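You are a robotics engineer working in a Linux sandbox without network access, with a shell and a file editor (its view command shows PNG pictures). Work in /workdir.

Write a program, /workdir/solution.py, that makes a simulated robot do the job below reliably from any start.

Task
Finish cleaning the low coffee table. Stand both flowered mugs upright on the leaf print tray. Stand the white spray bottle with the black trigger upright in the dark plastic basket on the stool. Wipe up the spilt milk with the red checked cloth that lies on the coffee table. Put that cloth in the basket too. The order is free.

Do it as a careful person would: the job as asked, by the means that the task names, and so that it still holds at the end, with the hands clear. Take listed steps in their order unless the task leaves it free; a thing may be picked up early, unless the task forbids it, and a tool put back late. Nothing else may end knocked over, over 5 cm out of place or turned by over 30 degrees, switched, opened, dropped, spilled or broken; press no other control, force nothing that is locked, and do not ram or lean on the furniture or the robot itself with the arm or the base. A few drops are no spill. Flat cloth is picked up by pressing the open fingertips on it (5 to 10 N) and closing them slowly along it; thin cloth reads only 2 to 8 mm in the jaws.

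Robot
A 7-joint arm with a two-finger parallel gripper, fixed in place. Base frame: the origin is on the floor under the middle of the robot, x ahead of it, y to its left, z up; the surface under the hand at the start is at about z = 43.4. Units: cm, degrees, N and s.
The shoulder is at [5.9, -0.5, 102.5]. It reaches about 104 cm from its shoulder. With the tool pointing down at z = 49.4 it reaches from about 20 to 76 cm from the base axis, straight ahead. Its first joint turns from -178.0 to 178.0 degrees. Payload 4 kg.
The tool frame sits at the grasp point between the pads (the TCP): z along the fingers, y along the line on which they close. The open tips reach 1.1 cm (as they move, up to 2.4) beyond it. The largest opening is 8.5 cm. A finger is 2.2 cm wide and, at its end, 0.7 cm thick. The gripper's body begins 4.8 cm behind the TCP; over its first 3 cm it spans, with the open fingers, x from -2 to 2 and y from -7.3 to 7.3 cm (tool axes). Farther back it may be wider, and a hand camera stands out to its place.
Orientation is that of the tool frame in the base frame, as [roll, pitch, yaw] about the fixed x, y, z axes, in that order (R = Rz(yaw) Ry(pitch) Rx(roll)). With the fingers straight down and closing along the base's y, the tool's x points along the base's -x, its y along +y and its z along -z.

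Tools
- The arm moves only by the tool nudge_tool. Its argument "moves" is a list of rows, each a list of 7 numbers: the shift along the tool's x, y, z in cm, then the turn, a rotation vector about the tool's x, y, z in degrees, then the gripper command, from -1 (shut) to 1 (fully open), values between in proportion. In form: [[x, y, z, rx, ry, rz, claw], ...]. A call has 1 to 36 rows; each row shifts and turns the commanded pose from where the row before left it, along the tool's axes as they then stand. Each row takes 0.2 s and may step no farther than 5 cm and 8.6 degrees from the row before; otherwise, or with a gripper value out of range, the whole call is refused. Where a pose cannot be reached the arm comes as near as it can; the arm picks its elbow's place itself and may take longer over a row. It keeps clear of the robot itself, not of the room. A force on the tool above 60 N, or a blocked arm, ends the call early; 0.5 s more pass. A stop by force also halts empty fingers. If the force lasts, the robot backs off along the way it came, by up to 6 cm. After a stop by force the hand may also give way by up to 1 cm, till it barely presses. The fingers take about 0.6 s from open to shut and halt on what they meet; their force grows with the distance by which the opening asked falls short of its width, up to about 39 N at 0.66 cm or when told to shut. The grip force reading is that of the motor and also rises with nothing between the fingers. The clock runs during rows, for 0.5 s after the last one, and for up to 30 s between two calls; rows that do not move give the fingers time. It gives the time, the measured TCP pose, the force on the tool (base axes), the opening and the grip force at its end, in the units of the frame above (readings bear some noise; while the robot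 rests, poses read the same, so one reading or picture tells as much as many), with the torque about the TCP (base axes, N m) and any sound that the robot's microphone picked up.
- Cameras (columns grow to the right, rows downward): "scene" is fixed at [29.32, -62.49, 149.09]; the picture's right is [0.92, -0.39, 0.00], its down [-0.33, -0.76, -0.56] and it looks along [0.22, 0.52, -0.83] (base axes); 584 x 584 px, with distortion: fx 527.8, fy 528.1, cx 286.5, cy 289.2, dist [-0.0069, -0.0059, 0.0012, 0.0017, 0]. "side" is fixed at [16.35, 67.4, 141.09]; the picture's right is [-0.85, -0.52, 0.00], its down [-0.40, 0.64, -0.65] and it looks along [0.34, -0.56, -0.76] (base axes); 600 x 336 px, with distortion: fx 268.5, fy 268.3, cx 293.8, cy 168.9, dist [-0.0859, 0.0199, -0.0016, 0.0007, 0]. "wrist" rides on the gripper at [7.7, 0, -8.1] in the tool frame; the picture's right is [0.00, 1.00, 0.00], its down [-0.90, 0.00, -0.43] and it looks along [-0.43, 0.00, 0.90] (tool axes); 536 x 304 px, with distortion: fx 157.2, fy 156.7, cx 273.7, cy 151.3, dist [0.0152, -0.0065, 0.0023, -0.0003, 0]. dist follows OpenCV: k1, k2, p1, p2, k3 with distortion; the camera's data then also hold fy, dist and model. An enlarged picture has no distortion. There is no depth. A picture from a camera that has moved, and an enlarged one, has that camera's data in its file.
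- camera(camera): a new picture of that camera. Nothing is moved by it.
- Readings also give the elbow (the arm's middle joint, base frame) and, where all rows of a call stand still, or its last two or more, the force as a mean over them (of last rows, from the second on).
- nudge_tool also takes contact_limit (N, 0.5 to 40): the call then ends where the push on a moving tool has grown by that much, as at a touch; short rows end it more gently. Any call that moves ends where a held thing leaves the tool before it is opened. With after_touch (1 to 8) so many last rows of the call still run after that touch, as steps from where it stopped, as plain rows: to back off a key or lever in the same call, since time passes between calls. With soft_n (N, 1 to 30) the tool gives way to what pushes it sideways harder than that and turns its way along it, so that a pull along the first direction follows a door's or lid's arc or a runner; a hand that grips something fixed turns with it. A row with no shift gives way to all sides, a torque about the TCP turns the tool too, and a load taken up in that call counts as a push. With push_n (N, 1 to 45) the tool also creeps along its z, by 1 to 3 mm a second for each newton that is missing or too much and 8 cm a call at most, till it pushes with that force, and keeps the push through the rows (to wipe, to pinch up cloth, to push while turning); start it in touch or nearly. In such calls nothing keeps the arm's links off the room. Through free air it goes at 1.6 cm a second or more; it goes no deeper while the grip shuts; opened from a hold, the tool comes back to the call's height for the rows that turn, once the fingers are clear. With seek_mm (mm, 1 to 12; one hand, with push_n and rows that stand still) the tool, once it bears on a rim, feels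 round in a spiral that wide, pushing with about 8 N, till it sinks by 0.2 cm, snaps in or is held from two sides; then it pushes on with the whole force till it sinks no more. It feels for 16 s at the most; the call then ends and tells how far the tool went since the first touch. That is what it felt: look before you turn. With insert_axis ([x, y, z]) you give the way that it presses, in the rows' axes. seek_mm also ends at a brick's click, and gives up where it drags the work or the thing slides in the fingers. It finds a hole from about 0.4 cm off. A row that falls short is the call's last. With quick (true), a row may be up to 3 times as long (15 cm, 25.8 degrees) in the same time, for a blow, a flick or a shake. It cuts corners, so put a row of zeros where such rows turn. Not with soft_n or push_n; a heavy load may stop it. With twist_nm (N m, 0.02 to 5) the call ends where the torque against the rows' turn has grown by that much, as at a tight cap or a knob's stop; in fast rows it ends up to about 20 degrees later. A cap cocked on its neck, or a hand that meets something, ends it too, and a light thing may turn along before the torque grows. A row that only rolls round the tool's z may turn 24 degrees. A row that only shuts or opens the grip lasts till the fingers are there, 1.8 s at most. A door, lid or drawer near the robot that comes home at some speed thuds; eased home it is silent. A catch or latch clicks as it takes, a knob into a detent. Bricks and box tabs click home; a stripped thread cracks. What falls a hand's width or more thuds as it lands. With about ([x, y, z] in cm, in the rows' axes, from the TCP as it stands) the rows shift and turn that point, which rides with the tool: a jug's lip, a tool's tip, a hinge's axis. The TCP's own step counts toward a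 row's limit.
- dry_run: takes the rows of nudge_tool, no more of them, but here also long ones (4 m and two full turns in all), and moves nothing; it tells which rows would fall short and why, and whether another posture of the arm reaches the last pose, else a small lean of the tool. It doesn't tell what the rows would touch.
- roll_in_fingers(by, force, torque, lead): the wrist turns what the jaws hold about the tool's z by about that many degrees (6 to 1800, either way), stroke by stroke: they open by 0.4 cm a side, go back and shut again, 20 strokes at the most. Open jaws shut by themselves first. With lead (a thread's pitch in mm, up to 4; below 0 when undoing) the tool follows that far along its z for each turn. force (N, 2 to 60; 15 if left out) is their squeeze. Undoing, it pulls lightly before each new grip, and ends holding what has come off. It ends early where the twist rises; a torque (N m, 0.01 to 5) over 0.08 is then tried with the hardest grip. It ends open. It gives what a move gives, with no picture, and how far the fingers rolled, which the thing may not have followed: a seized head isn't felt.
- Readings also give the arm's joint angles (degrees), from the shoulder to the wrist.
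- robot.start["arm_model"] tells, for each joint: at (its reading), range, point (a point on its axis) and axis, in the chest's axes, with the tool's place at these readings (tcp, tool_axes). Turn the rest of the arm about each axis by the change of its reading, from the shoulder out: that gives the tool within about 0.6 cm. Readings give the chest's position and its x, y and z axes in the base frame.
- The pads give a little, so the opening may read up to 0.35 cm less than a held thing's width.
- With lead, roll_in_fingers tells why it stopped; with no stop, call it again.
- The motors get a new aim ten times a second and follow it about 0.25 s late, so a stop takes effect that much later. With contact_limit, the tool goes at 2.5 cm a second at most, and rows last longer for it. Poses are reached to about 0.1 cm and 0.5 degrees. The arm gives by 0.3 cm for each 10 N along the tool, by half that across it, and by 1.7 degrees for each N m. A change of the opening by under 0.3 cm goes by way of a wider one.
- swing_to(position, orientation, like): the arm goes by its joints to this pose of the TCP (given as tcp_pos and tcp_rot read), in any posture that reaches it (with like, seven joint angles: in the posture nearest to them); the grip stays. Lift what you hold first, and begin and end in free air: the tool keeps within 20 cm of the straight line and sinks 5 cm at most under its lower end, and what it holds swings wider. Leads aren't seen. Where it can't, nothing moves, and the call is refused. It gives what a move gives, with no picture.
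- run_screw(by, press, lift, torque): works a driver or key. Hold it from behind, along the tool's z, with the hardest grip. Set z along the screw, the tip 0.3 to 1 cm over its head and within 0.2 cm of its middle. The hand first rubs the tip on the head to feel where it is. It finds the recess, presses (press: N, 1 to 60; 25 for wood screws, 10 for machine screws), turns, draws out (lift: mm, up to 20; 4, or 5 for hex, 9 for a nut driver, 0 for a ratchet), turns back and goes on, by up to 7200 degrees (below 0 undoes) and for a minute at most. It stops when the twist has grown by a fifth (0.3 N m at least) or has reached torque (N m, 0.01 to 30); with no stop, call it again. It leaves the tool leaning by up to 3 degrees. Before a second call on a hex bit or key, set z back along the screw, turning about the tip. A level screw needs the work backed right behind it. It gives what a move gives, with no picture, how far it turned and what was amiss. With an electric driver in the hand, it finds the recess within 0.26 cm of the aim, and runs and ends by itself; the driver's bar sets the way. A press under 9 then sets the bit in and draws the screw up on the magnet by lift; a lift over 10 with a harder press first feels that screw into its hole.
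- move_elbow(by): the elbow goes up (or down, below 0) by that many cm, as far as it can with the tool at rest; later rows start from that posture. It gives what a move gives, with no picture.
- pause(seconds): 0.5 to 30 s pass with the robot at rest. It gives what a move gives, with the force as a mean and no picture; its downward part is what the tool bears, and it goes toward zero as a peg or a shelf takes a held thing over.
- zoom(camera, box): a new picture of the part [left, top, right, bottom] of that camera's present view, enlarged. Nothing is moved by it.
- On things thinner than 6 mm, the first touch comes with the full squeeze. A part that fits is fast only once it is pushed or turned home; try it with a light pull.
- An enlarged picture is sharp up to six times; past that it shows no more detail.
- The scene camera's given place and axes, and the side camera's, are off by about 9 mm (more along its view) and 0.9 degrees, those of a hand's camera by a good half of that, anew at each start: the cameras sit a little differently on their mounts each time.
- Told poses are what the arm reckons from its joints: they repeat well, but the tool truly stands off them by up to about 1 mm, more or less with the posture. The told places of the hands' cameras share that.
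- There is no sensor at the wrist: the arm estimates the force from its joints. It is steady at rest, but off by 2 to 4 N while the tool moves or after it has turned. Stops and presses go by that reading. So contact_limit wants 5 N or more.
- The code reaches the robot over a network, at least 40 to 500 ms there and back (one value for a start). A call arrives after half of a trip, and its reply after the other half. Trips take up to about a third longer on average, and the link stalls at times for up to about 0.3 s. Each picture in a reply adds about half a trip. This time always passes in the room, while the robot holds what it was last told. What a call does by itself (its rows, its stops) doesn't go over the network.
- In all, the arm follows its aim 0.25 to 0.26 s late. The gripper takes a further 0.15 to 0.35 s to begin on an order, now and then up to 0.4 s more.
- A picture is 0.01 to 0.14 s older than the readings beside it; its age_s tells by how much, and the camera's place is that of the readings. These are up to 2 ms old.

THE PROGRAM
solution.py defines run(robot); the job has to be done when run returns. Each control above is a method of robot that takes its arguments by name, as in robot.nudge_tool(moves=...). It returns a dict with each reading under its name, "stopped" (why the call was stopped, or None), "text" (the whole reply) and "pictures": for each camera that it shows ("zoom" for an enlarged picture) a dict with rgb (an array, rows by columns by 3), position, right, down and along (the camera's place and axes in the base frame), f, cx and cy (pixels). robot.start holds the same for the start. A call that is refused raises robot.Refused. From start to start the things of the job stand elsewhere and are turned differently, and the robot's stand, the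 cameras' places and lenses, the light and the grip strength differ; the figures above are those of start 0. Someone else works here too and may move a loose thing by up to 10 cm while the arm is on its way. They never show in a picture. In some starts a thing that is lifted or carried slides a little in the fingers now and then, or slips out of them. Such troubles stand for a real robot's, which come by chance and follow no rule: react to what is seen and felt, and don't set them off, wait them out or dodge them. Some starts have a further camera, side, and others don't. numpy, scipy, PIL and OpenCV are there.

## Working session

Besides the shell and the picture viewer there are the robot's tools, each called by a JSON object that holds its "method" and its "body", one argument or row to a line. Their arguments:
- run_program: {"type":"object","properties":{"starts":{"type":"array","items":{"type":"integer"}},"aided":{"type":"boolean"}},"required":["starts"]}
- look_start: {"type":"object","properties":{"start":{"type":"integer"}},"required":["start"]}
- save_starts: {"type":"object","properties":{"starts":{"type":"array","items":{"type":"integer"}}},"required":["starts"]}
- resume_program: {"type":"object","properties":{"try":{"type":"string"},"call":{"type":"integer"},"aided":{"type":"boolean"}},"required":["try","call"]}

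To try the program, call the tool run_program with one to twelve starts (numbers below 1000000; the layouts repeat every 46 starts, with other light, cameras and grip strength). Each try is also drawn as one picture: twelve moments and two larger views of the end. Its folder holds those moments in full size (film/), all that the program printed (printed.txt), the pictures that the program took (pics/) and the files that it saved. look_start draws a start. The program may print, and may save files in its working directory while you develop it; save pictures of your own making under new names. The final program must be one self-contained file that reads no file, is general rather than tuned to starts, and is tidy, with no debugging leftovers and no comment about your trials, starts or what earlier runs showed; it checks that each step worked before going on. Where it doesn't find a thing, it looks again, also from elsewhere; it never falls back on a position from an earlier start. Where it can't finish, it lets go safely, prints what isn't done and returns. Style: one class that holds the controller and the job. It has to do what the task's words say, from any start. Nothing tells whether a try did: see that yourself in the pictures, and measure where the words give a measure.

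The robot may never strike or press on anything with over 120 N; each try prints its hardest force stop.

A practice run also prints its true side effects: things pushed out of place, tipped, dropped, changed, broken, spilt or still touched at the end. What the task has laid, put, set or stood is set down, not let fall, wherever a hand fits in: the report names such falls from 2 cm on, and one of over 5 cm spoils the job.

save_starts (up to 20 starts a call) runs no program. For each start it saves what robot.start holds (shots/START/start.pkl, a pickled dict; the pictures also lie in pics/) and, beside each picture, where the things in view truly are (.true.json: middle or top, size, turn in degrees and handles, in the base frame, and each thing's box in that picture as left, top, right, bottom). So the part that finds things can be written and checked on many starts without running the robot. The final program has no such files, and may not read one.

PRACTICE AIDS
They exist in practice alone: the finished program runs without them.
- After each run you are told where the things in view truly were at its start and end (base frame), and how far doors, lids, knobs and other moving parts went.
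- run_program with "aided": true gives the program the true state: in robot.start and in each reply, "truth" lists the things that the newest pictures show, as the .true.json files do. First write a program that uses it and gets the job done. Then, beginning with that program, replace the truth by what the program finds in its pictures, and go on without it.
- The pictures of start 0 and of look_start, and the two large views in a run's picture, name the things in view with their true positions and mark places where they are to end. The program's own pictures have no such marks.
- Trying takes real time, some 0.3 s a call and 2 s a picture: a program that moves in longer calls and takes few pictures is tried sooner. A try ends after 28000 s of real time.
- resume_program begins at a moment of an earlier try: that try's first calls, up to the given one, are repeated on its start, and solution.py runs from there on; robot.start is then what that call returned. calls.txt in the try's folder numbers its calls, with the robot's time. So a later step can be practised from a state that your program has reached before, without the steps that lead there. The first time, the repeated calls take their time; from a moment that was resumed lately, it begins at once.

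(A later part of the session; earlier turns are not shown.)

```bash
cd /workdir/dev; cat src/vision.py
```

```text
# ---------------------------------------------------------------- pictures

def view_of(picture, hand, opening):
    """A picture of the hand's camera, with the part that the fingers hide marked."""
    view = SimpleNamespace(
        eye=np.array(picture["position"], float),
        axes=np.stack([picture[name] for name in ("right", "down", "along")], 1),
        focal=np.array([picture["f"], picture.get("fy", picture["f"])]),
        middle=np.array([picture["cx"], picture["cy"]]),
        lens=picture.get("dist", np.zeros(5)),
        colours=cv2.GaussianBlur(np.float32(picture["rgb"]), (0, 0), 0.6),
        free=np.ones(picture["rgb"].shape[:2], np.float32))
    half, tip = opening / 2, 2.6 - 1.3 * (opening / FULL_OPENING) ** 2
    pad = [(1.3, half - 0.2, tip), (1.3, half + 1.0, tip), (1.3, half - 0.2, tip - 5), (1.3, half + 1.6, tip - 4)]
    link = [(2.0, half, tip - 4.2), (2.0, half + 2.6, tip - 5.4), (2.0, 0.0, -7.0), (2.0, 6.5, -8.0)]
    for part in (pad, link):
        for side in (1, -1):
            corners = np.array([(front * x, side * y, z) for x, y, z in part for front in (1, -1)])
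            hide(view, hand[:3] + corners @ axes(hand).T)
    return view


def project(view, points):
    local = (np.asarray(points) - view.eye) @ view.axes
    depth = np.maximum(local[..., 2], 0.05 * norm(local))
    x, y = local[..., 0] / depth, local[..., 1] / depth
    k1, k2, p1, p2, k3 = view.lens
    square = np.minimum(x * x + y * y, 4.0)
    scale = 1 + square * (k1 + square * (k2 + square * k3)) + 2 * (p1 * y + p2 * x)
    return np.stack([x * scale + p2 * square, y * scale + p1 * square], -1) * view.focal + view.middle


def hide(view, corners):
    """Mark what lies behind a convex body as unseen."""
    cv2.fillConvexPoly(view.free, cv2.convexHull(np.int32(project(view, corners).round())), 0.0)


def sample(view, points):
    """Colours at a two-dimensional array of points, and which of these are seen."""
    pixels = np.float32(project(view, points))
    colours = cv2.remap(view.colours, pixels, None, cv2.INTER_LINEAR, borderMode=cv2.BORDER_REPLICATE)
    return colours, cv2.remap(view.free, pixels, None, cv2.INTER_LINEAR) > 0.99


def cells_round(centre, reach, step):
    ticks = step * np.arange(-int(reach / step), int(reach / step) + 1)
    return np.stack(np.meshgrid(centre[0] + ticks, centre[1] + ticks, indexing="ij"), -1)


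def mean_of(views, cells, z, measure):
    """A measure of the colours on a level plane, averaged over views, the steepest counting most."""
    points = at_height(cells, z)
    total, weights = 0.0, 0.02
    for view in views:
        colours, seen = sample(view, points)
        weight = cv2.erode(np.uint8(seen), np.ones((5, 5))) * ((view.eye[2] - z) / norm(points - view.eye)) ** 4
        total, weights = total + np.atleast_3d(measure(colours)) * weight[..., None], weights + weight
    return np.float32(total / weights[..., None]).squeeze()


def darkest(views, cells, z):
    """The darkest colour that views show at each cell, which leaves out glare, and how many see it."""
    points = at_height(cells, z)
    colours, seen = map(np.array, zip(*(sample(view, points) for view in views)))
    seen &= np.array([norm(cells - view.eye[:2]) < 1.6 * (view.eye[2] - z) for view in views])
    choice = np.where(seen, colours[..., 2], np.inf).argmin(0)
    return np.take_along_axis(colours, choice[None, ..., None], 0)[0], seen.sum(0)


def patches(mask):
    """The connected parts of a mask, the largest first."""
    labels, count = ndimage.label(mask)
    return sorted((labels == k + 1 for k in range(count)), key=np.sum, reverse=True)


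# ---------------------------------------------------------------- colours

def warmth(colours):
    return np.log((colours[..., 0] + 6.0) / (colours[..., 2] + 6.0))


def redness(colours):
    """High for the cloth, wet or dry, and low for wood, whether or not it shines."""
    return np.log(colours + 8.0) @ np.float32([1.0, -1.55, 0.55])


def is_white(colours):
    return (colours[..., 2] > 85) & (warmth(colours) < 0.09)


def is_black(colours):
    return (colours.max(-1) < 60) & (abs(colours[..., 0] - colours[..., 2]) < 13)


def is_wood(colours):
    return (warmth(colours) > 0.45) & (colours[..., 0] > 24)


def is_cloth(colours):
    return (redness(colours) > 0.17) & (colours[..., 0] > 1.2 * colours[..., 1] + 5) & (warmth(colours) < 1.0)


def burnt_out(view):
    """The level of green above which a view shows no more detail."""
    return 0.96 * view.colours[..., 1].max()


def colour_gains(views):
    """Gains that bring the floor, the commonest pale thing in sight, to its proper colour."""
    colours = np.concatenate([view.colours[::3, ::3].reshape(-1, 3) for view in views])
    level = np.percentile(colours[:, 1], 90)
    pale = colours[colours[:, 1] > 0.6 * level]
    return np.float32(FLOOR_COLOUR / np.median(pale / pale[:, 1:2], 0) / level)


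# ---------------------------------------------------------------- finding things

def find_table(views):
    """The rectangle round the large stretches of wood."""
    cells = cells_round((45.0, 0.0), 100.0, 0.5)
    wood = mean_of(views, cells, TABLE_Z, lambda colours: is_wood(cv2.blur(colours, (3, 3)))) > 0.5
    wood = ndimage.binary_opening(wood, np.ones((5, 5)))
    parts = patches(ndimage.maximum_filter(wood, 21))
    if not parts or (wood & parts[0]).sum() < 6000:
        return None
    centre, size, yaw = cv2.minAreaRect(np.float32(cells[wood & parts[0]]))
    return SimpleNamespace(xy=np.array(centre), yaw=yaw, half=np.array(size) / 2)


def edge_directions(colours):
    """Directions in which a picture gets paler; short where it hardly does."""
    slope = np.stack(np.gradient(cv2.GaussianBlur(np.log(colours[..., 2] + 12), (0, 0), 1.0)), -1)
    return slope / (norm(slope)[..., None] + 0.08)


def box_scores(views, kind, z, cells, step, yaws):
    """How well the tray or the basket fits at each cell, and at which of these turns."""
    shape = SHAPES[kind]
    field = mean_of(views, cells, z + shape.rise, edge_directions)
    points, normals = rounded_box(*shape.box, step / 2)
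    half = int(norm(points).max() / step) + 1
    scores = []
    for yaw in yaws:
        kernel = np.zeros((2 * half + 1, 2 * half + 1, 2), np.float32)
        rows, columns = np.int32((turned(points, yaw) / step).round() + half).T
        np.add.at(kernel, (rows, columns), -shape.contrast * turned(normals, yaw) / len(points))
        scores.append(sum(cv2.filter2D(field[..., k], -1, kernel[..., k]) for k in (0, 1)))
    filling = mean_of(views, cells, z + shape.rise, is_white if shape.contrast > 0 else is_black)
    filling = ndimage.uniform_filter(filling, int(2 * shape.box[1] / step))
    return np.max(scores, 0) * np.minimum(filling / shape.filled, 1.0), yaws[np.argmax(scores, 0)]


def mug_scores(views, z, cells, step):
    """How well a thin bright ring of a mug's size fits round each cell."""
    def ring(colours):
        _, green, blue = cv2.split(cv2.GaussianBlur(colours, (0, 0), 0.12 / step))
        total, burnt = 0.0, green > burnt_out(views[0])
        for way in unit(np.arange(0, 360, 15)):
            def at(shade, out):
                return np.roll(shade, -np.int32((way * (MUG_RADIUS + out) / step).round()), (0, 1))

            over_inside = at(blue, -0.2) - np.minimum(at(blue, -0.95), at(blue, -1.4))
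            over_outside = at(green, -0.2) - at(green, 0.55) + 12 * at(burnt, 0.55)
            total = total + (np.minimum(over_inside, over_outside) / 16).clip(-0.3, 1.0) / 24
        return ndimage.maximum_filter(total, 3) * 0.9 + total * 0.1
    return mean_of(views, cells, z + MUG_HEIGHT, ring)


def bottle_scores(views, z, cells, step):
    """How well a white body under a black head fits at each cell."""
    levels = [(2.0, is_white, 6.0), (9.0, is_white, 6.0), (16.5, is_black, 2.5), (19.5, is_black, 1.5)]
    shares = [ndimage.uniform_filter(mean_of(views, cells, z + rise, colour), int(size / step))
              for rise, colour, size in levels]
    return np.sqrt(np.prod(shares, 0).clip(0))


def candidates(views, kind, z, centre, reach, count=1, yaws=np.arange(0.0, 180.0, 3.0)):
    """The places round a centre at which a thing standing at height z fits best."""
    shape = SHAPES[kind]
    step, apart = (shape.step, 1.5 * shape.box[1]) if reach > 30 else (shape.step / 2, 0.6 * shape.box[1])
    cells = cells_round(centre, reach + shape.box[0] + 1, step)
    if kind in ("tray", "basket"):
        scores, yaws = box_scores(views, kind, z, cells, step, yaws)
    else:
        scores = (mug_scores if kind == "mug" else bottle_scores)(views, z, cells, step)
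        yaws = np.zeros_like(scores)
    scores, found = np.where(norm(cells - centre) <= reach, scores, -1.0), []
    for _ in range(count):
        at = np.unravel_index(scores.argmax(), scores.shape)
        found.append(SimpleNamespace(kind=kind, xy=cells[at], yaw=yaws[at], z=z, score=scores[at]))
        scores[norm(cells - cells[at]) < apart] = -1.0
    return found


def outline(thing, eye):
    """Points and outward normals of the edge that a thing shows to an eye above it."""
    shape = SHAPES[thing.kind]
    points, normals = (turned(part, thing.yaw) for part in rounded_box(*shape.box, 0.2 + shape.box[0] / 40))
    points = at_height(thing.xy + points - (thing.kind == "basket") * BASKET_LIP * normals, thing.z + shape.rise)
    if thing.kind == "bottle":
        foot = at_height(thing.xy + BOTTLE_RADIUS * normals, thing.z + 1.0)
        upper, lower = (((p - eye)[:, :2] * normals).sum(1) / (eye[2] - p[:, 2]) for p in (points, foot))
        points = np.where((lower > upper)[:, None], foot, points)
    return points, normals


def edges_near(view, thing, reach):
    """The outline in a view: points, normals, how far out the edge shows, and where it is clear."""
    points, normals = outline(thing, view.eye)
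    offsets = np.linspace(-reach, reach, 61)
    colours, seen = sample(view, points[:, None] + offsets[:, None] * at_height(normals, 0.0)[:, None])
    shade = np.sqrt(colours[..., 1])
    if thing.kind == "basket":  # only the first step from the black wall to the lip counts
        shade = np.minimum.accumulate(shade[:, ::-1], axis=1)[:, ::-1]
        shade = np.minimum(shade, shade[:, :1] + 1.3)
    fall = -SHAPES[thing.kind].contrast * ndimage.gaussian_filter1d(shade, 3.0, order=1)
    best = (fall * (1 - 0.5 * (offsets / reach) ** 2)).argmax(1)
    seen = seen.all(1)
    if thing.kind == "mug":
        seen &= colours[:, offsets > 0, 1].min(1) < burnt_out(view)
    return points[seen], normals[seen], offsets[best][seen], fall.max(1)[seen] > 0.05


def fitted(thing, views, first_reaches=()):
    """The thing, moved onto the edges, with how much larger it looks and the share of its
    outline that is borne out: in all, and along the weaker of its two axes."""
    for reach in (*first_reaches, 0.9, 0.6, 0.5):
        points, normals, offsets, clear = map(np.concatenate, zip(*(edges_near(v, thing, reach) for v in views)))
        if clear.sum() < 12:
            return changed(thing, support=0.0, weaker_support=0.0, growth=0.0)
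        lever = (turned(points[:, :2] - thing.xy, 90) * normals).sum(1)
        slopes, shift = np.c_[normals, np.radians(lever), np.ones(len(lever))], np.zeros(4)
        for tolerance in reach * np.array([1.0, 0.5, 0.3, 0.2, 0.2]):
            weighted = slopes.T * clear / (1 + ((offsets - slopes @ shift) / tolerance) ** 2) ** 2
            shift = np.linalg.solve(weighted @ slopes + np.diag([0.05, 0.05, 0.01, 2.0]), weighted @ offsets)
        borne_out = clear & (abs(offsets - slopes @ shift) < 0.3 * reach)
        facing = turned(normals, -thing.yaw) ** 2
        thing = changed(thing, xy=thing.xy + shift[:2], yaw=thing.yaw + shift[2], growth=shift[3],
                        support=borne_out.mean(), weaker_support=(borne_out @ facing / (facing.sum(0) + 2)).min())
    return thing


def camera_shift(views, mug):
    """How far the camera sits off its told place, in its own axes, from views of one mug's
    rim from different sides; None if they don't agree."""
    rows, sides = [], []
    for view in views:
        rim = fitted(candidates([view], "mug", mug.z, mug.xy, 4.0)[0], [view])
        if rim.support < 0.6:
            return None
        sight = at_height(rim.xy, mug.z + MUG_HEIGHT) - view.eye
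        rows.append(np.c_[np.eye(3)[:, :2], -view.axes])
        sides.append(view.eye + sight * MUG_RADIUS / (MUG_RADIUS + rim.growth) - UP * (mug.z + MUG_HEIGHT))
    rows, sides = np.vstack(rows), np.concatenate(sides)
    solution = np.linalg.lstsq(rows, sides, rcond=None)[0]
    return solution[2:] if abs(rows @ solution - sides).max() < 0.35 else None


def handle_direction(views, mug):
    """The direction in which a cream-coloured bar stands out from the rim."""
    angles = np.arange(0.0, 360.0, 2.0)
    scores = 0.0
    for view in views:
        strips = []
        for across in (-1.15, 0.0, 1.15):
            bar = np.array([(out, across, rise) for out, rise in ((4.6, 7.4), (5.2, 7.5), (5.8, 7.4), (6.4, 7.0), (6.9, 6.2))])
            points = np.array([at_height(mug.xy + turned(bar[:, :2], a), mug.z + bar[:, 2]) for a in angles])
            colours, seen = sample(view, points)
            strips.append(colours @ [-1.2, 3.4, -1.2])
        scores = scores + ((strips[1] - np.maximum(strips[0], strips[2])).clip(-20, 60) * seen).mean(1)
    return angles[ndimage.gaussian_filter1d(scores, 2.0, mode="wrap").argmax()]


def nozzle_direction(views, bottle):
    """The direction in which the longer end of the bottle's dark head points."""
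    angles = np.arange(0.0, 360.0, 1.0)
    scores = 0.0
    for view in views:
        strips = []
        for across in (-1.5, -0.6, 0.6, 1.5):
            bar = np.array([(out, across) for out in np.arange(-3.0, 6.1, 0.3)])
            colours, seen = sample(view, at_height([bottle.xy + turned(bar, a) for a in angles], bottle.z + 20.6))
            red, green, blue = np.moveaxis(colours, -1, 0)
            strips.append(((110 - green) / 40).clip(0, 1) * ((16 - red + blue) / 12).clip(0, 1) * seen)
        scores = scores + (strips[1] + strips[2] - 0.7 * (strips[0] + strips[3])).mean(1)
    return angles[ndimage.gaussian_filter1d(scores, 3.0, mode="wrap").argmax()]


def sightings(views, known, reach):
    """The upright things like a known one that close views show near its place, the clearest first."""
    kind, found = known.kind, []
    least_score, least_support = (0.5, 0.67) if kind == "mug" else (0.1, 0.45)
    yaws = known.yaw + np.arange(-48.0, 49.0, 3.0)
    for thing in candidates(views, kind, known.z, known.xy, reach, 12 if kind == "bottle" else 4, yaws):
        if thing.score < least_score:
            break
        thing = fitted(thing, views, {"bottle": (2.0, 1.2), "basket": (1.5,)}.get(kind, ()))
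        if thing.support > least_support and abs(thing.growth) < (0.25 if kind in ("mug", "bottle") else 0.6):
            if kind in ("mug", "bottle"):
                thing.yaw = (handle_direction if kind == "mug" else nozzle_direction)(views, thing)
            found.append(thing)
    return sorted(found, key=lambda thing: -thing.support - (kind != "bottle") * 2 * thing.score)


def has_moved(thing, before):
    turn = abs(wrap(2 * (thing.yaw - before.yaw))) / 2 if thing.kind in ("tray", "basket") else 0.0
    return norm(thing.xy - before.xy) > (1.4 if thing.kind == "basket" else 0.7) or turn > 6


def glaze_and_flowers(view, centre):
    """A view in three layers: how much a pixel looks like a mug's glaze, how much like its
    flowered wall, and how bright it is."""
    red, green, blue = np.moveaxis(view.colours, -1, 0)
    glaze = (green > 45) & (green > 0.9 * red) & (green < 1.4 * blue)
    glaze &= (green > 1.02 * blue) | (green > burnt_out(view))
    size = 0.4 * view.focal[0] / norm(view.eye - at_height(centre, TABLE_Z))
    flowers = np.prod([(cv2.GaussianBlur(np.float32(mask), (0, 0), size) / share).clip(0, 1)
                       for mask, share in ((redness(view.colours) > 0.2, 0.12), (glaze, 0.4))], 0)
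    glaze = cv2.GaussianBlur(np.float32(glaze), (0, 0), size / 2)
    return changed(view, colours=np.dstack([glaze - 0.5, flowers - 0.4, np.log(green + 8)]))


def most_flowers(views, centre, reach, others):
    """The most flowery place round a centre, apart from the other mugs; the centre if there is none."""
    views, cells = [glaze_and_flowers(view, centre) for view in views], cells_round(centre, reach, 0.5)
    flowers = ndimage.uniform_filter(mean_of(views, cells, TABLE_Z + 6, lambda layers: layers[..., 1] + 0.4), 11)
    for other in others:
        flowers[norm(cells - other.xy) < 6] = 0.0
    return cells.reshape(-1, 2)[flowers.argmax()] if flowers.max() > 0.1 else centre


def mug_fit(view, middles, tops):
    """How well mugs with these middles and axes fit a layered view: by their flowered wall
    and plain ends, and by the bright lip that tells the mouth from the foot."""
    sights = (view.eye - middles) / norm(view.eye - middles)[:, None]
    across, circle = np.cross(tops, sights), unit(np.arange(0, 360, 20))
    wall, mouth = norm(across), (tops * sights).sum(1)
    normals = circle @ np.stack([across, np.cross(across, tops)], 1) / wall[:, None, None]

    def ring(rise, radius):
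        layers, seen = sample(view, (middles + (rise - MUG_HEIGHT / 2) * tops)[:, None] + radius * normals)
        return np.moveaxis(layers, -1, 0) * seen

    body = lip = 0.0
    for rise in np.linspace(0.8, 7.4, 6):
        radius = 3.2 + 0.06 * rise
        edge = ring(rise, radius - 0.3)[0] - ring(rise, radius + 0.4)[0]
        body += wall * ((ring(rise, radius)[1] * circle[:, 1].clip(0)).mean(1) + 0.15 * edge[:, [0, 9]].mean(1))
    for sense, rise, radius in ((1, MUG_HEIGHT, 3.5), (-1, 0.0, 3.0)):
        glaze, flowers, shade = np.stack([ring(rise, radius + out) for out in np.linspace(-1.6, 0.4, 6)], 1)
        facing = (sense * mouth).clip(0)
        body += facing * (glaze - flowers - 0.4)[:5].mean((0, 2))
        lip += sense * facing * ((shade[3:].max(0) - shade[:3].min(0))[:, 10:].clip(-0.1, 0.2).mean(1) - 0.03)
    return body, lip


def mug_pose(views, spot):
    """The middle and the axis of a mug that leans or lies at a spot; None if none fits."""
    views = [glaze_and_flowers(view, spot) for view in views]
    chance, found = np.random.default_rng(0), []
    for axis in (UP, *at_height(unit(np.arange(0, 360, 45)), 0.2)):
        best, spread = np.r_[spot, TABLE_Z + 4.2, axis], np.array([2.2, 2.2, 0.8, 0.35, 0.35, 0.35])
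        for _ in range(16):
            poses = best + spread * chance.normal(size=(200, 6))
            poses[:, 2] = poses[:, 2].clip(TABLE_Z + 3.4)
            poses[:, 3:] /= norm(poses[:, 3:])[:, None]
            body, lip = np.mean([mug_fit(view, poses[:, :3], poses[:, 3:]) for view in views], 0)
            kept = poses[body.argsort()[-20:]]
            best, spread = kept.mean(0), 0.4 * spread + 0.6 * kept.std(0)
        found.append(SimpleNamespace(middle=best[:3], axis=best[3:] / norm(best[3:]), score=body.max() + lip.mean()))
    mug = max(found, key=lambda mug: mug.score)
    return mug if mug.score > 0.45 else None


def cloth_cells(views, cells, z):
    """Which cells of a level plane show the checked cloth."""
    shares = mean_of(views, cells, z, lambda colours: is_cloth(cv2.GaussianBlur(colours, (0, 0), 1.2)))
    return ndimage.binary_opening(cv2.blur(shares, (5, 5)) > 0.45, np.ones((3, 3)))


def find_cloth(views, centre, reach, z=TABLE_Z + 0.3, least_area=35.0):
    """The cloth as it lies: its middle, the points it covers, and how far each is from its hem."""
    cells = cells_round(centre, reach, 0.4)
    parts = patches(cloth_cells(views, cells, z))
    if not parts or parts[0].sum() * 0.4 ** 2 < least_area:
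        return None
    mask = ndimage.binary_fill_holes(parts[0])
    depth = 0.4 * ndimage.distance_transform_edt(mask)
    return SimpleNamespace(kind="cloth", xy=cells[mask].mean(0), yaw=0.0, points=cells[mask], depth=depth[mask])


def find_milk(views, centre, reach, table, things):
    """The points of the table that two or more views all show white, where none of the things stands."""
    step = 0.4 if reach > 30 else 0.15
    cells = cells_round(centre, reach, step)
    colours, count = darkest(views, cells, TABLE_Z + 0.1)
    mask = is_white(colours) & (count > 1) & (inset(cells, table, table.half) > 1.0)
    for thing in things:
        mask &= inset(cells, thing, SHAPES[thing.kind].box) < -2.0
    points = cells[ndimage.binary_opening(mask, np.ones((3, 3)))]
    return SimpleNamespace(kind="milk", points=points, area=len(points) * step ** 2)


def find_spill(views, table, things):
    """The place on the whole table with the most milk round it."""
    milk = find_milk(views, table.xy, 65, table, things)
    if milk.area < 5:
        return None
    middle = max(milk.points, key=lambda point: (norm(milk.points - point) < 4).sum())
    return changed(milk, xy=middle, points=milk.points[norm(milk.points - middle) < 7])
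```

```bash
cd /workdir/dev; sed -n 1,380p src/job.py
```

```text
# ---------------------------------------------------------------- the robot at work

class TableCleaner:
    """Moves the arm, looks through the hand's camera and does the job.

    A step that doesn't work raises RuntimeError; `attempt` then frees the hand and tries again.
    """

    def __init__(self, robot):
        self.robot = robot
        self.reading = robot.start
        self.aim = self.measured()
        self.opening = FULL_OPENING
        self.load = None
        self.gains, self.camera_shift = np.ones(3, np.float32), np.zeros(3)
        view = self.look()
        self.camera = changed(view, eye=(view.eye - self.aim[:3]) @ axes(self.aim), axes=axes(self.aim).T @ view.axes)
        self.table = self.tray = self.basket = self.bottle = self.cloth = self.spill = None
        self.mugs = []
        self.tie = None  # the side of the bottle, counted from its nozzle, on which the cloth is caught
        self.dropped = None
        self.wiped = False

    # -- moving

    def measured(self):
        matrix = Rotation.from_euler("xyz", self.reading["tcp_rot"], degrees=True).as_matrix()
        return pose_of(self.reading["tcp_pos"], matrix)

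    def rows(self, way):
        """The rows that lead from each pose to the next."""
        claw = 2 * self.opening / FULL_OPENING - 1
        return [np.r_[(end[:3] - start[:3]) @ axes(start),
                      Rotation.from_matrix(axes(start).T @ axes(end)).as_rotvec(degrees=True), claw].round(5).tolist()
                for start, end in zip(way, way[1:])]

    def send(self, rows, **options):
        """Run rows until they end or are stopped."""
        for first in range(0, len(rows), 36):
            self.reading = self.robot.nudge_tool(moves=rows[first:first + 36], **options)
            if self.load and ("left the tool" in self.reading["text"]
                              or self.reading["gripper_width"] < self.load.grip.width / 2):
                self.aim, self.dropped = self.measured(), self.load.thing
                self.unload()
                raise RuntimeError(f"the {self.dropped.kind} slipped out of the fingers")
            if self.reading["stopped"]:
                break

    def follow(self, way, speed, **options):
        """Move through poses at a speed in cm/s; tell whether the hand got to the last."""
        way = timed([self.aim, *way], speed)
        self.send(self.rows(way), **options)
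        miss = self.measured() - way[-1]
        miss[3:] = wrap(miss[3:])
        arrived = not self.reading["stopped"] and norm(miss[:3]) < 1.5 and norm(miss[3:]) < 4
        self.aim = way[-1] + miss * (0.25 if arrived and "push_n" not in options else 1.0)
        return arrived

    def go(self, way, speed=12.0):
        if not self.follow(way, speed):
            raise RuntimeError("the hand was held up on its way")

    def feel_way(self, goal):
        """Move slowly to a pose, stopping at a touch; tell whether the way was free."""
        return any(self.follow([goal], 2.5, contact_limit=12) for _ in range(2))

    def touch_down(self, z):
        """Lower the hand till it or its load bears on something, which is expected at height z."""
        goal = raised(self.aim, z - 1.5)
        if self.aim[2] > z + HEADROOM + 0.2 and not self.feel_way(raised(goal, z + HEADROOM)):
            raise RuntimeError("something is in the way under the hand")
        for limit in (7, 9, 9, 9, 11):
            before = self.aim[2]
            if self.follow([goal], 1.3, contact_limit=limit):
                break
            if self.aim[2] < z + 0.4 or (limit > 7 and before - self.aim[2] < 0.3):
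                return
        raise RuntimeError("nothing is felt under the hand")

    def can_follow(self, way):
        way = timed([self.aim, *way], 25.0)
        way = way[np.unique(np.linspace(0, len(way) - 1, 36).round().astype(int))]
        return "fall short" not in self.robot.dry_run(moves=self.rows(way))["text"]

    def standing(self):
        """The known things that stand in the hand's way."""
        things = [*self.mugs, self.bottle, self.tray, self.basket]
        return [thing for thing in things if thing and not (self.load and thing is self.load.thing)]

    def obstacles(self, but=None):
        return np.array([post for thing in [STAND, *self.standing()] if thing is not but for post in posts(thing)])

    def clear_height(self, track):
        """The height at which the hand and its load pass over all that stands near a track."""
        tops = [top for thing in self.standing() for x, y, radius, top in posts(thing)
                if norm(np.asarray(track)[:, :2] - (x, y)).min() < radius + 16]
        return max([TRAY_RIM_Z, *tops]) + HEADROOM + (self.load.hang if self.load else 0.5)

    def way_to(self, goal):
        z = self.clear_height(arc(self.aim, goal))
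        return [*arc(*(within_reach(raised(end, max(z, end[2]))) for end in (self.aim, goal))), goal]

    def travel(self, goal):
        *over, goal = self.way_to(goal)
        speed = 15.0 if self.load else 24.0
        if over[-1][2] < goal[2] + 1:
            self.go([*over, goal], speed)
        else:
            self.go(over, speed)
            self.go([goal])

    def best_of(self, options, way):
        """Of (cost, pose) pairs, the cheapest pose whose way the arm can follow."""
        joints = self.reading["joint angles"]
        if not self.load and (abs(joints[2]) > 60 or abs(joints[4]) > 90):
            self.swing_out()
        tried = []
        for cost, hand in sorted(options, key=lambda option: option[0]):
            if cost == np.inf or len(tried) == 25:
                break
            if all(norm(wrap(hand - other)) > 9 for other in tried):
                if self.can_follow(way(hand)):
                    return hand
                tried.append(hand)
        raise RuntimeError("the arm can't get there")

    def swing_out(self):
        """Take up the posture with the elbow up and the camera on the far side of the hand."""
        if self.aim[2] < 79:
            self.follow([within_reach(raised(self.aim, 80))], 15.0)
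        angle = polar(self.aim)[1]
        for distance in (55, 50, 60):
            hand = pose([*from_polar(distance, angle), 92], angle, 15)
            with suppress(self.robot.Refused):
                self.reading = self.robot.swing_to(
                    position=hand[:3].tolist(), like=[angle, 29, 0, 94, 0, 42, 0],
                    orientation=Rotation.from_matrix(axes(hand)).as_euler("xyz", degrees=True).tolist())
                self.aim = self.measured() if self.reading["stopped"] else hand
                break

    def grip(self, opening, steps=1, **options):
        """Bring the fingers to an opening; gives the width at which they halt."""
        rows = []
        for self.opening in [*np.linspace(self.opening, opening, steps + 1)[1:], opening, opening]:
            rows += self.rows([self.aim, self.aim])
        self.send(rows, **options)
        return self.reading["gripper_width"]

    def unload(self):
        """Note that the load is now where the hand is."""
        thing = self.load.thing
        thing.xy, thing.z = self.aim[:2].copy(), self.ground(self.aim)
        thing.yaw = self.aim[3] + held_turn(thing, self.load.grasp)
        self.load = None

    def release(self):
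        """Open the fingers and take the hand back and up."""
        opening, self.dropped = self.load.grip.opening, None
        self.unload()
        self.opening = max(self.reading["gripper_width"] - 0.7, 0.0)
        self.grip(opening, 4)
        back = self.aim - np.r_[axes(self.aim)[:, 2], 0, 0, 0] * (7.0 if abs(self.aim[4]) > 55 else 0.0)
        self.go([within_reach(back), within_reach(raised(back, self.aim[2] + 8))], 8.0)

    # -- looking

    def look(self, centre=None, radius=None):
        """A view from the hand, enlarged round a point if one is given."""
        hand, box = self.measured(), None
        if centre is not None:
            ring = at_height(centre[:2] + radius * unit(np.arange(0, 360, 30)), centre[2])
            pixels = project(self.camera, (ring - hand[:3]) @ axes(hand)).clip(0, self.camera.free.shape[::-1])
            if 40 < np.ptp(pixels, axis=0).min() < 240:
                box = [*map(int, pixels.min(0)), *map(int, pixels.max(0))]
        reply = self.robot.zoom(camera="wrist", box=box) if box else self.robot.camera(camera="wrist")
        view = view_of(reply["pictures"]["zoom" if box else "wrist"], hand, self.reading["gripper_width"])
        view.colours *= self.gains
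        view.eye += view.axes @ self.camera_shift
        if self.load:
            radius, top = BULK[self.load.thing.kind]
            ring = hand[:2] + radius * unit(np.arange(0, 360, 20))
            hide(view, np.vstack([at_height(ring, hand[2] - self.load.hang), at_height(ring, hand[2] + top)]))
        return view

    def look_at(self, thing, margin):
        shape = SHAPES[thing.kind]
        return self.look(at_height(thing.xy, thing.z + shape.rise), shape.box[0] + margin)

    def hover(self, point, z):
        """Bring the camera to height z over a point, or short of it to look past a load."""
        distance, angle = polar(point)
        options = []
        for heading in angle + np.arange(-100, 101, 20):
            for lean in [self.load.grasp[4]] if self.load else range(0, 41, 8):
                short = 34 * np.tan(np.radians(0.75 * lean + 4)) if self.load else 0.0
                for out in (0, 3, 6, 10, 15, -3, -6, -10, -15, -22, -30):
                    hand = pose([*(from_polar(distance + out, angle) - short * unit(heading)), z], heading, lean)
                    hand[:3] -= axes(hand) @ self.camera.eye
                    cost = abs(out) + 0.15 * abs(lean - 12) + 0.05 * abs(heading - angle)
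                    options.append((cost + strain(hand) + over_stand(hand), hand))
        self.go_over(options)

    def go_over(self, options):
        """Go to the best of (cost, pose) pairs, or as much higher as the things round it call for."""
        self.go(self.way_to(self.best_of(options, lambda hand: self.way_to(hand)[:-1]))[:-1],
                15.0 if self.load else 24.0)

    def sweep(self, distance=55.0, turn=0.0):
        """Views of everything within reach, from stops along an arc."""
        self.swing_out()
        views = []
        for angle in np.linspace(-81, 81, 7) * (1 if self.aim[1] < 0 else -1):
            self.travel(pose([*from_polar(distance, angle), 92], angle + turn, 15))
            views.append(self.look())
        return views

    def guesses(self, views, kind):
        """Where views of the whole place suggest things of a kind, the likeliest first."""
        if kind == "basket":
            found = candidates(views, kind, BASKET_FLOOR_Z, np.array([30.0, 0.0]), 90, 6)
            return [thing for thing in found if polar(thing.xy)[0] > 30 and thing.score > 0.25]
        found = candidates(views, kind, TABLE_Z, self.table.xy, 65, 6)
        return [thing for thing in found if inset(thing.xy, self.table, self.table.half) > 0 and thing.score > 0.25]

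    def recognise(self, thing, views):
        """Bring what is known of a thing up to date from views; tell whether they show it upright."""
        found = sightings(views, thing, 14.0)
        if thing.kind == "mug":
            others = [other for other in self.mugs if other is not thing]
            found = [mug for mug in found if all(norm(mug.xy - other.xy) > 4 for other in others)]
            found.sort(key=lambda mug: norm(mug.xy - thing.xy))
        if found and (not self.load or has_moved(found[0], thing)):
            vars(thing).update(vars(found[0]))
        return bool(found)

    def inspect(self, thing, aside=(0.0, 0.0)):
        """Look at a thing from above; tell whether it is there."""
        for _ in range(3):
            over = thing.xy + aside
            if thing.kind in GRIPS:
                thing.z = self.ground(thing.xy)
            self.hover(over, 82.0 if thing.kind == "mug" else 90.0)
            if not self.recognise(thing, [self.look_at(thing, 10)]):
                return False
            if norm(thing.xy - over) < 4:
                break
            aside = (0.0, 0.0)
        return True

    def locate(self, thing):
        """Find a thing again: where it was, from the sides, and at last anywhere."""
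        if thing.kind == "mug" and thing is self.dropped:
            self.right_mug(thing)
        if any(self.inspect(thing, aside) for aside in ((0, 0), (0, 9), (0, -9))):
            return
        known = thing.xy
        for guess in [] if self.load else self.guesses(self.sweep(), thing.kind)[:3]:
            thing.xy, thing.yaw = guess.xy, guess.yaw
            if self.inspect(thing):
                return
        thing.xy, self.dropped = known, self.dropped or thing
        raise RuntimeError(f"no upright {thing.kind} is in sight")

    def glance(self, thing):
        """The thing as it shows from where the hand is; None unless it is seen to be in its known place."""
        seen = fitted(thing, [self.look_at(thing, 4)])
        return seen if seen.weaker_support > 0.4 and not has_moved(seen, thing) else None

    def calibrate(self, mug):
        """Measure where the camera sits by looking at a mug with the hand turned three ways."""
        views = []
        for turn in (-80, 0, 80):
            distance, angle = polar(mug.xy)
            hand = pose([*from_polar(np.clip(distance, 42, 68), angle), 82], angle + turn, 10)
            hand[:3] -= axes(hand) @ self.camera.eye
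            self.follow(self.way_to(hand), 24.0)
            views.append(self.look_at(mug, 6))
        shift = camera_shift(views, mug)
        if shift is not None:
            self.camera_shift += shift
        return shift is not None

    def survey(self):
        """Find the table and all the things, looking again from elsewhere while one is missing."""
        for distance, turn in ((55, 0), (62, 45), (46, -45)):
            views = self.sweep(distance, turn)
            gains = colour_gains(views)
            self.gains, views = self.gains * gains, [changed(view, colours=view.colours * gains) for view in views]
            self.table = self.table or find_table(views)
            if not self.table:
                continue
            mugs = self.guesses(views, "mug")
            if not self.camera_shift.any():
                any(self.calibrate(mug) for mug in 2 * sorted(mugs[:2], key=lambda mug: abs(polar(mug.xy)[0] - 55)))
            for mug in mugs:
                if len(self.mugs) < 2 and self.inspect(mug):
                    self.mugs.append(changed(mug, lifts=0))
            for kind in ("tray", "bottle", "basket"):
                if not getattr(self, kind):
                    setattr(self, kind, next(filter(self.inspect, self.guesses(views, kind)[:3]), None))
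            self.cloth = self.cloth or find_cloth(views, self.table.xy, 65)
            self.spill = self.spill or find_spill(views, self.table, self.standing())
            if len(self.standing()) == 5 and self.cloth and self.spill:
                self.locate_cloth()
                if self.touches_cloth(self.bottle):
                    self.tie = bearing(self.cloth.xy - self.bottle.xy) - self.bottle.yaw
                return
        raise RuntimeError("not all the things of the job are in sight")

    def locate_cloth(self):
        """Find the cloth on the table again: where it was, else anywhere."""
        self.hover(self.cloth.xy, 90.0)
        found = find_cloth([self.look(at_height(self.cloth.xy, TABLE_Z), 27)], self.cloth.xy, 30)
        found = found or find_cloth(self.sweep(), self.table.xy, 80)
        if not found or inset(found.xy, self.table, self.table.half) < 0:
            raise RuntimeError("the cloth isn't on the table")
        vars(self.cloth).update(vars(found))

    def views_round(self, centre, turns, z):
        """Slanting views of a point of the table from height z, with the hand turned these ways as far as it can be."""
        views, angle = [], polar(centre)[1]
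        for wish in turns:
            options = []
            for turn, lean in itertools.product(range(-120, 121, 10), (20, 28, 36)):
                hand = pose([*(centre - 20 * unit(angle + turn)), z], angle + turn, lean)
                cost = 0.06 * abs(turn - wish) + 0.05 * abs(lean - 28) + 20 * (turn * np.sign(wish) < min(abs(wish), 20))
                options.append((cost + strain(hand) + over_stand(hand), hand))
            self.go_over(options)
            views.append(self.look(at_height(centre, TABLE_Z + 2), 15))
        return views

    def milk_left(self):
        """The milk that lies round the place of the spill, seen from two sides."""
        return find_milk(self.views_round(self.spill.xy, (-40, 40), 76), self.spill.xy, 15, self.table, self.standing())

    # -- judging

    def ground(self, point):
        """Height of what a thing at this point stands on."""
        for holder, z in ((self.basket, BASKET_FLOOR_Z), (self.tray, TRAY_FLOOR_Z)):
            if holder and inset(point, holder, SHAPES[holder.kind].box) > 0:
                return z
        return TABLE_Z

    def home(self, thing):
        return self.tray if thing.kind == "mug" else self.basket

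    def is_home(self, thing):
        return inset(thing.xy, self.home(thing), TRAY_FLOOR if thing.kind == "mug" else BASKET_FLOOR) > 3.4

    def touches_cloth(self, thing, gap=0.8):
        parts = posts(thing)[:1] if thing.kind == "bottle" else posts(thing)
        return any(norm(self.cloth.points - (x, y)).min() < radius + gap for x, y, radius, _ in parts)

    def free_spot(self, near, room, reach=(42, 62), taken=()):
        """A point of the table with room round it, at a distance within `reach`, and as near as may be."""
        points = cells_round(self.table.xy, 60, 2).reshape(-1, 2)
        taken = KDTree(np.vstack([self.obstacles()[:, :2], self.tray.xy, self.spill.points, *taken]))
        gap = np.minimum(inset(points, self.table, self.table.half), taken.query(points)[0])
        distance = norm(points - SHOULDER[:2])
        return points[((room - gap).clip(0) + abs(distance - distance.clip(*reach)) + 0.1 * norm(points - near)).argmin()]

    def cloth_on_table(self):
        return [self.cloth.points] if self.ground(self.cloth.xy) == TABLE_Z else []

    def cloth_is_stowed(self):
        """Look whether the cloth lies in the basket, with none of it over the rim."""
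        self.locate(self.basket)
        cloth = find_cloth([self.look_at(self.basket, 6)], self.basket.xy, 20, BASKET_RIM_Z, 10.0)
        return bool(cloth) and inset(cloth.points, self.basket, SHAPES["basket"].box).min() > 0.3

    # -- mugs and bottle

    def trail_of(self, thing):
        return self.tie if thing is self.bottle else None

    def carrying_height(self, thing):
        """Height of the hand from which it lowers a thing into its place."""
```

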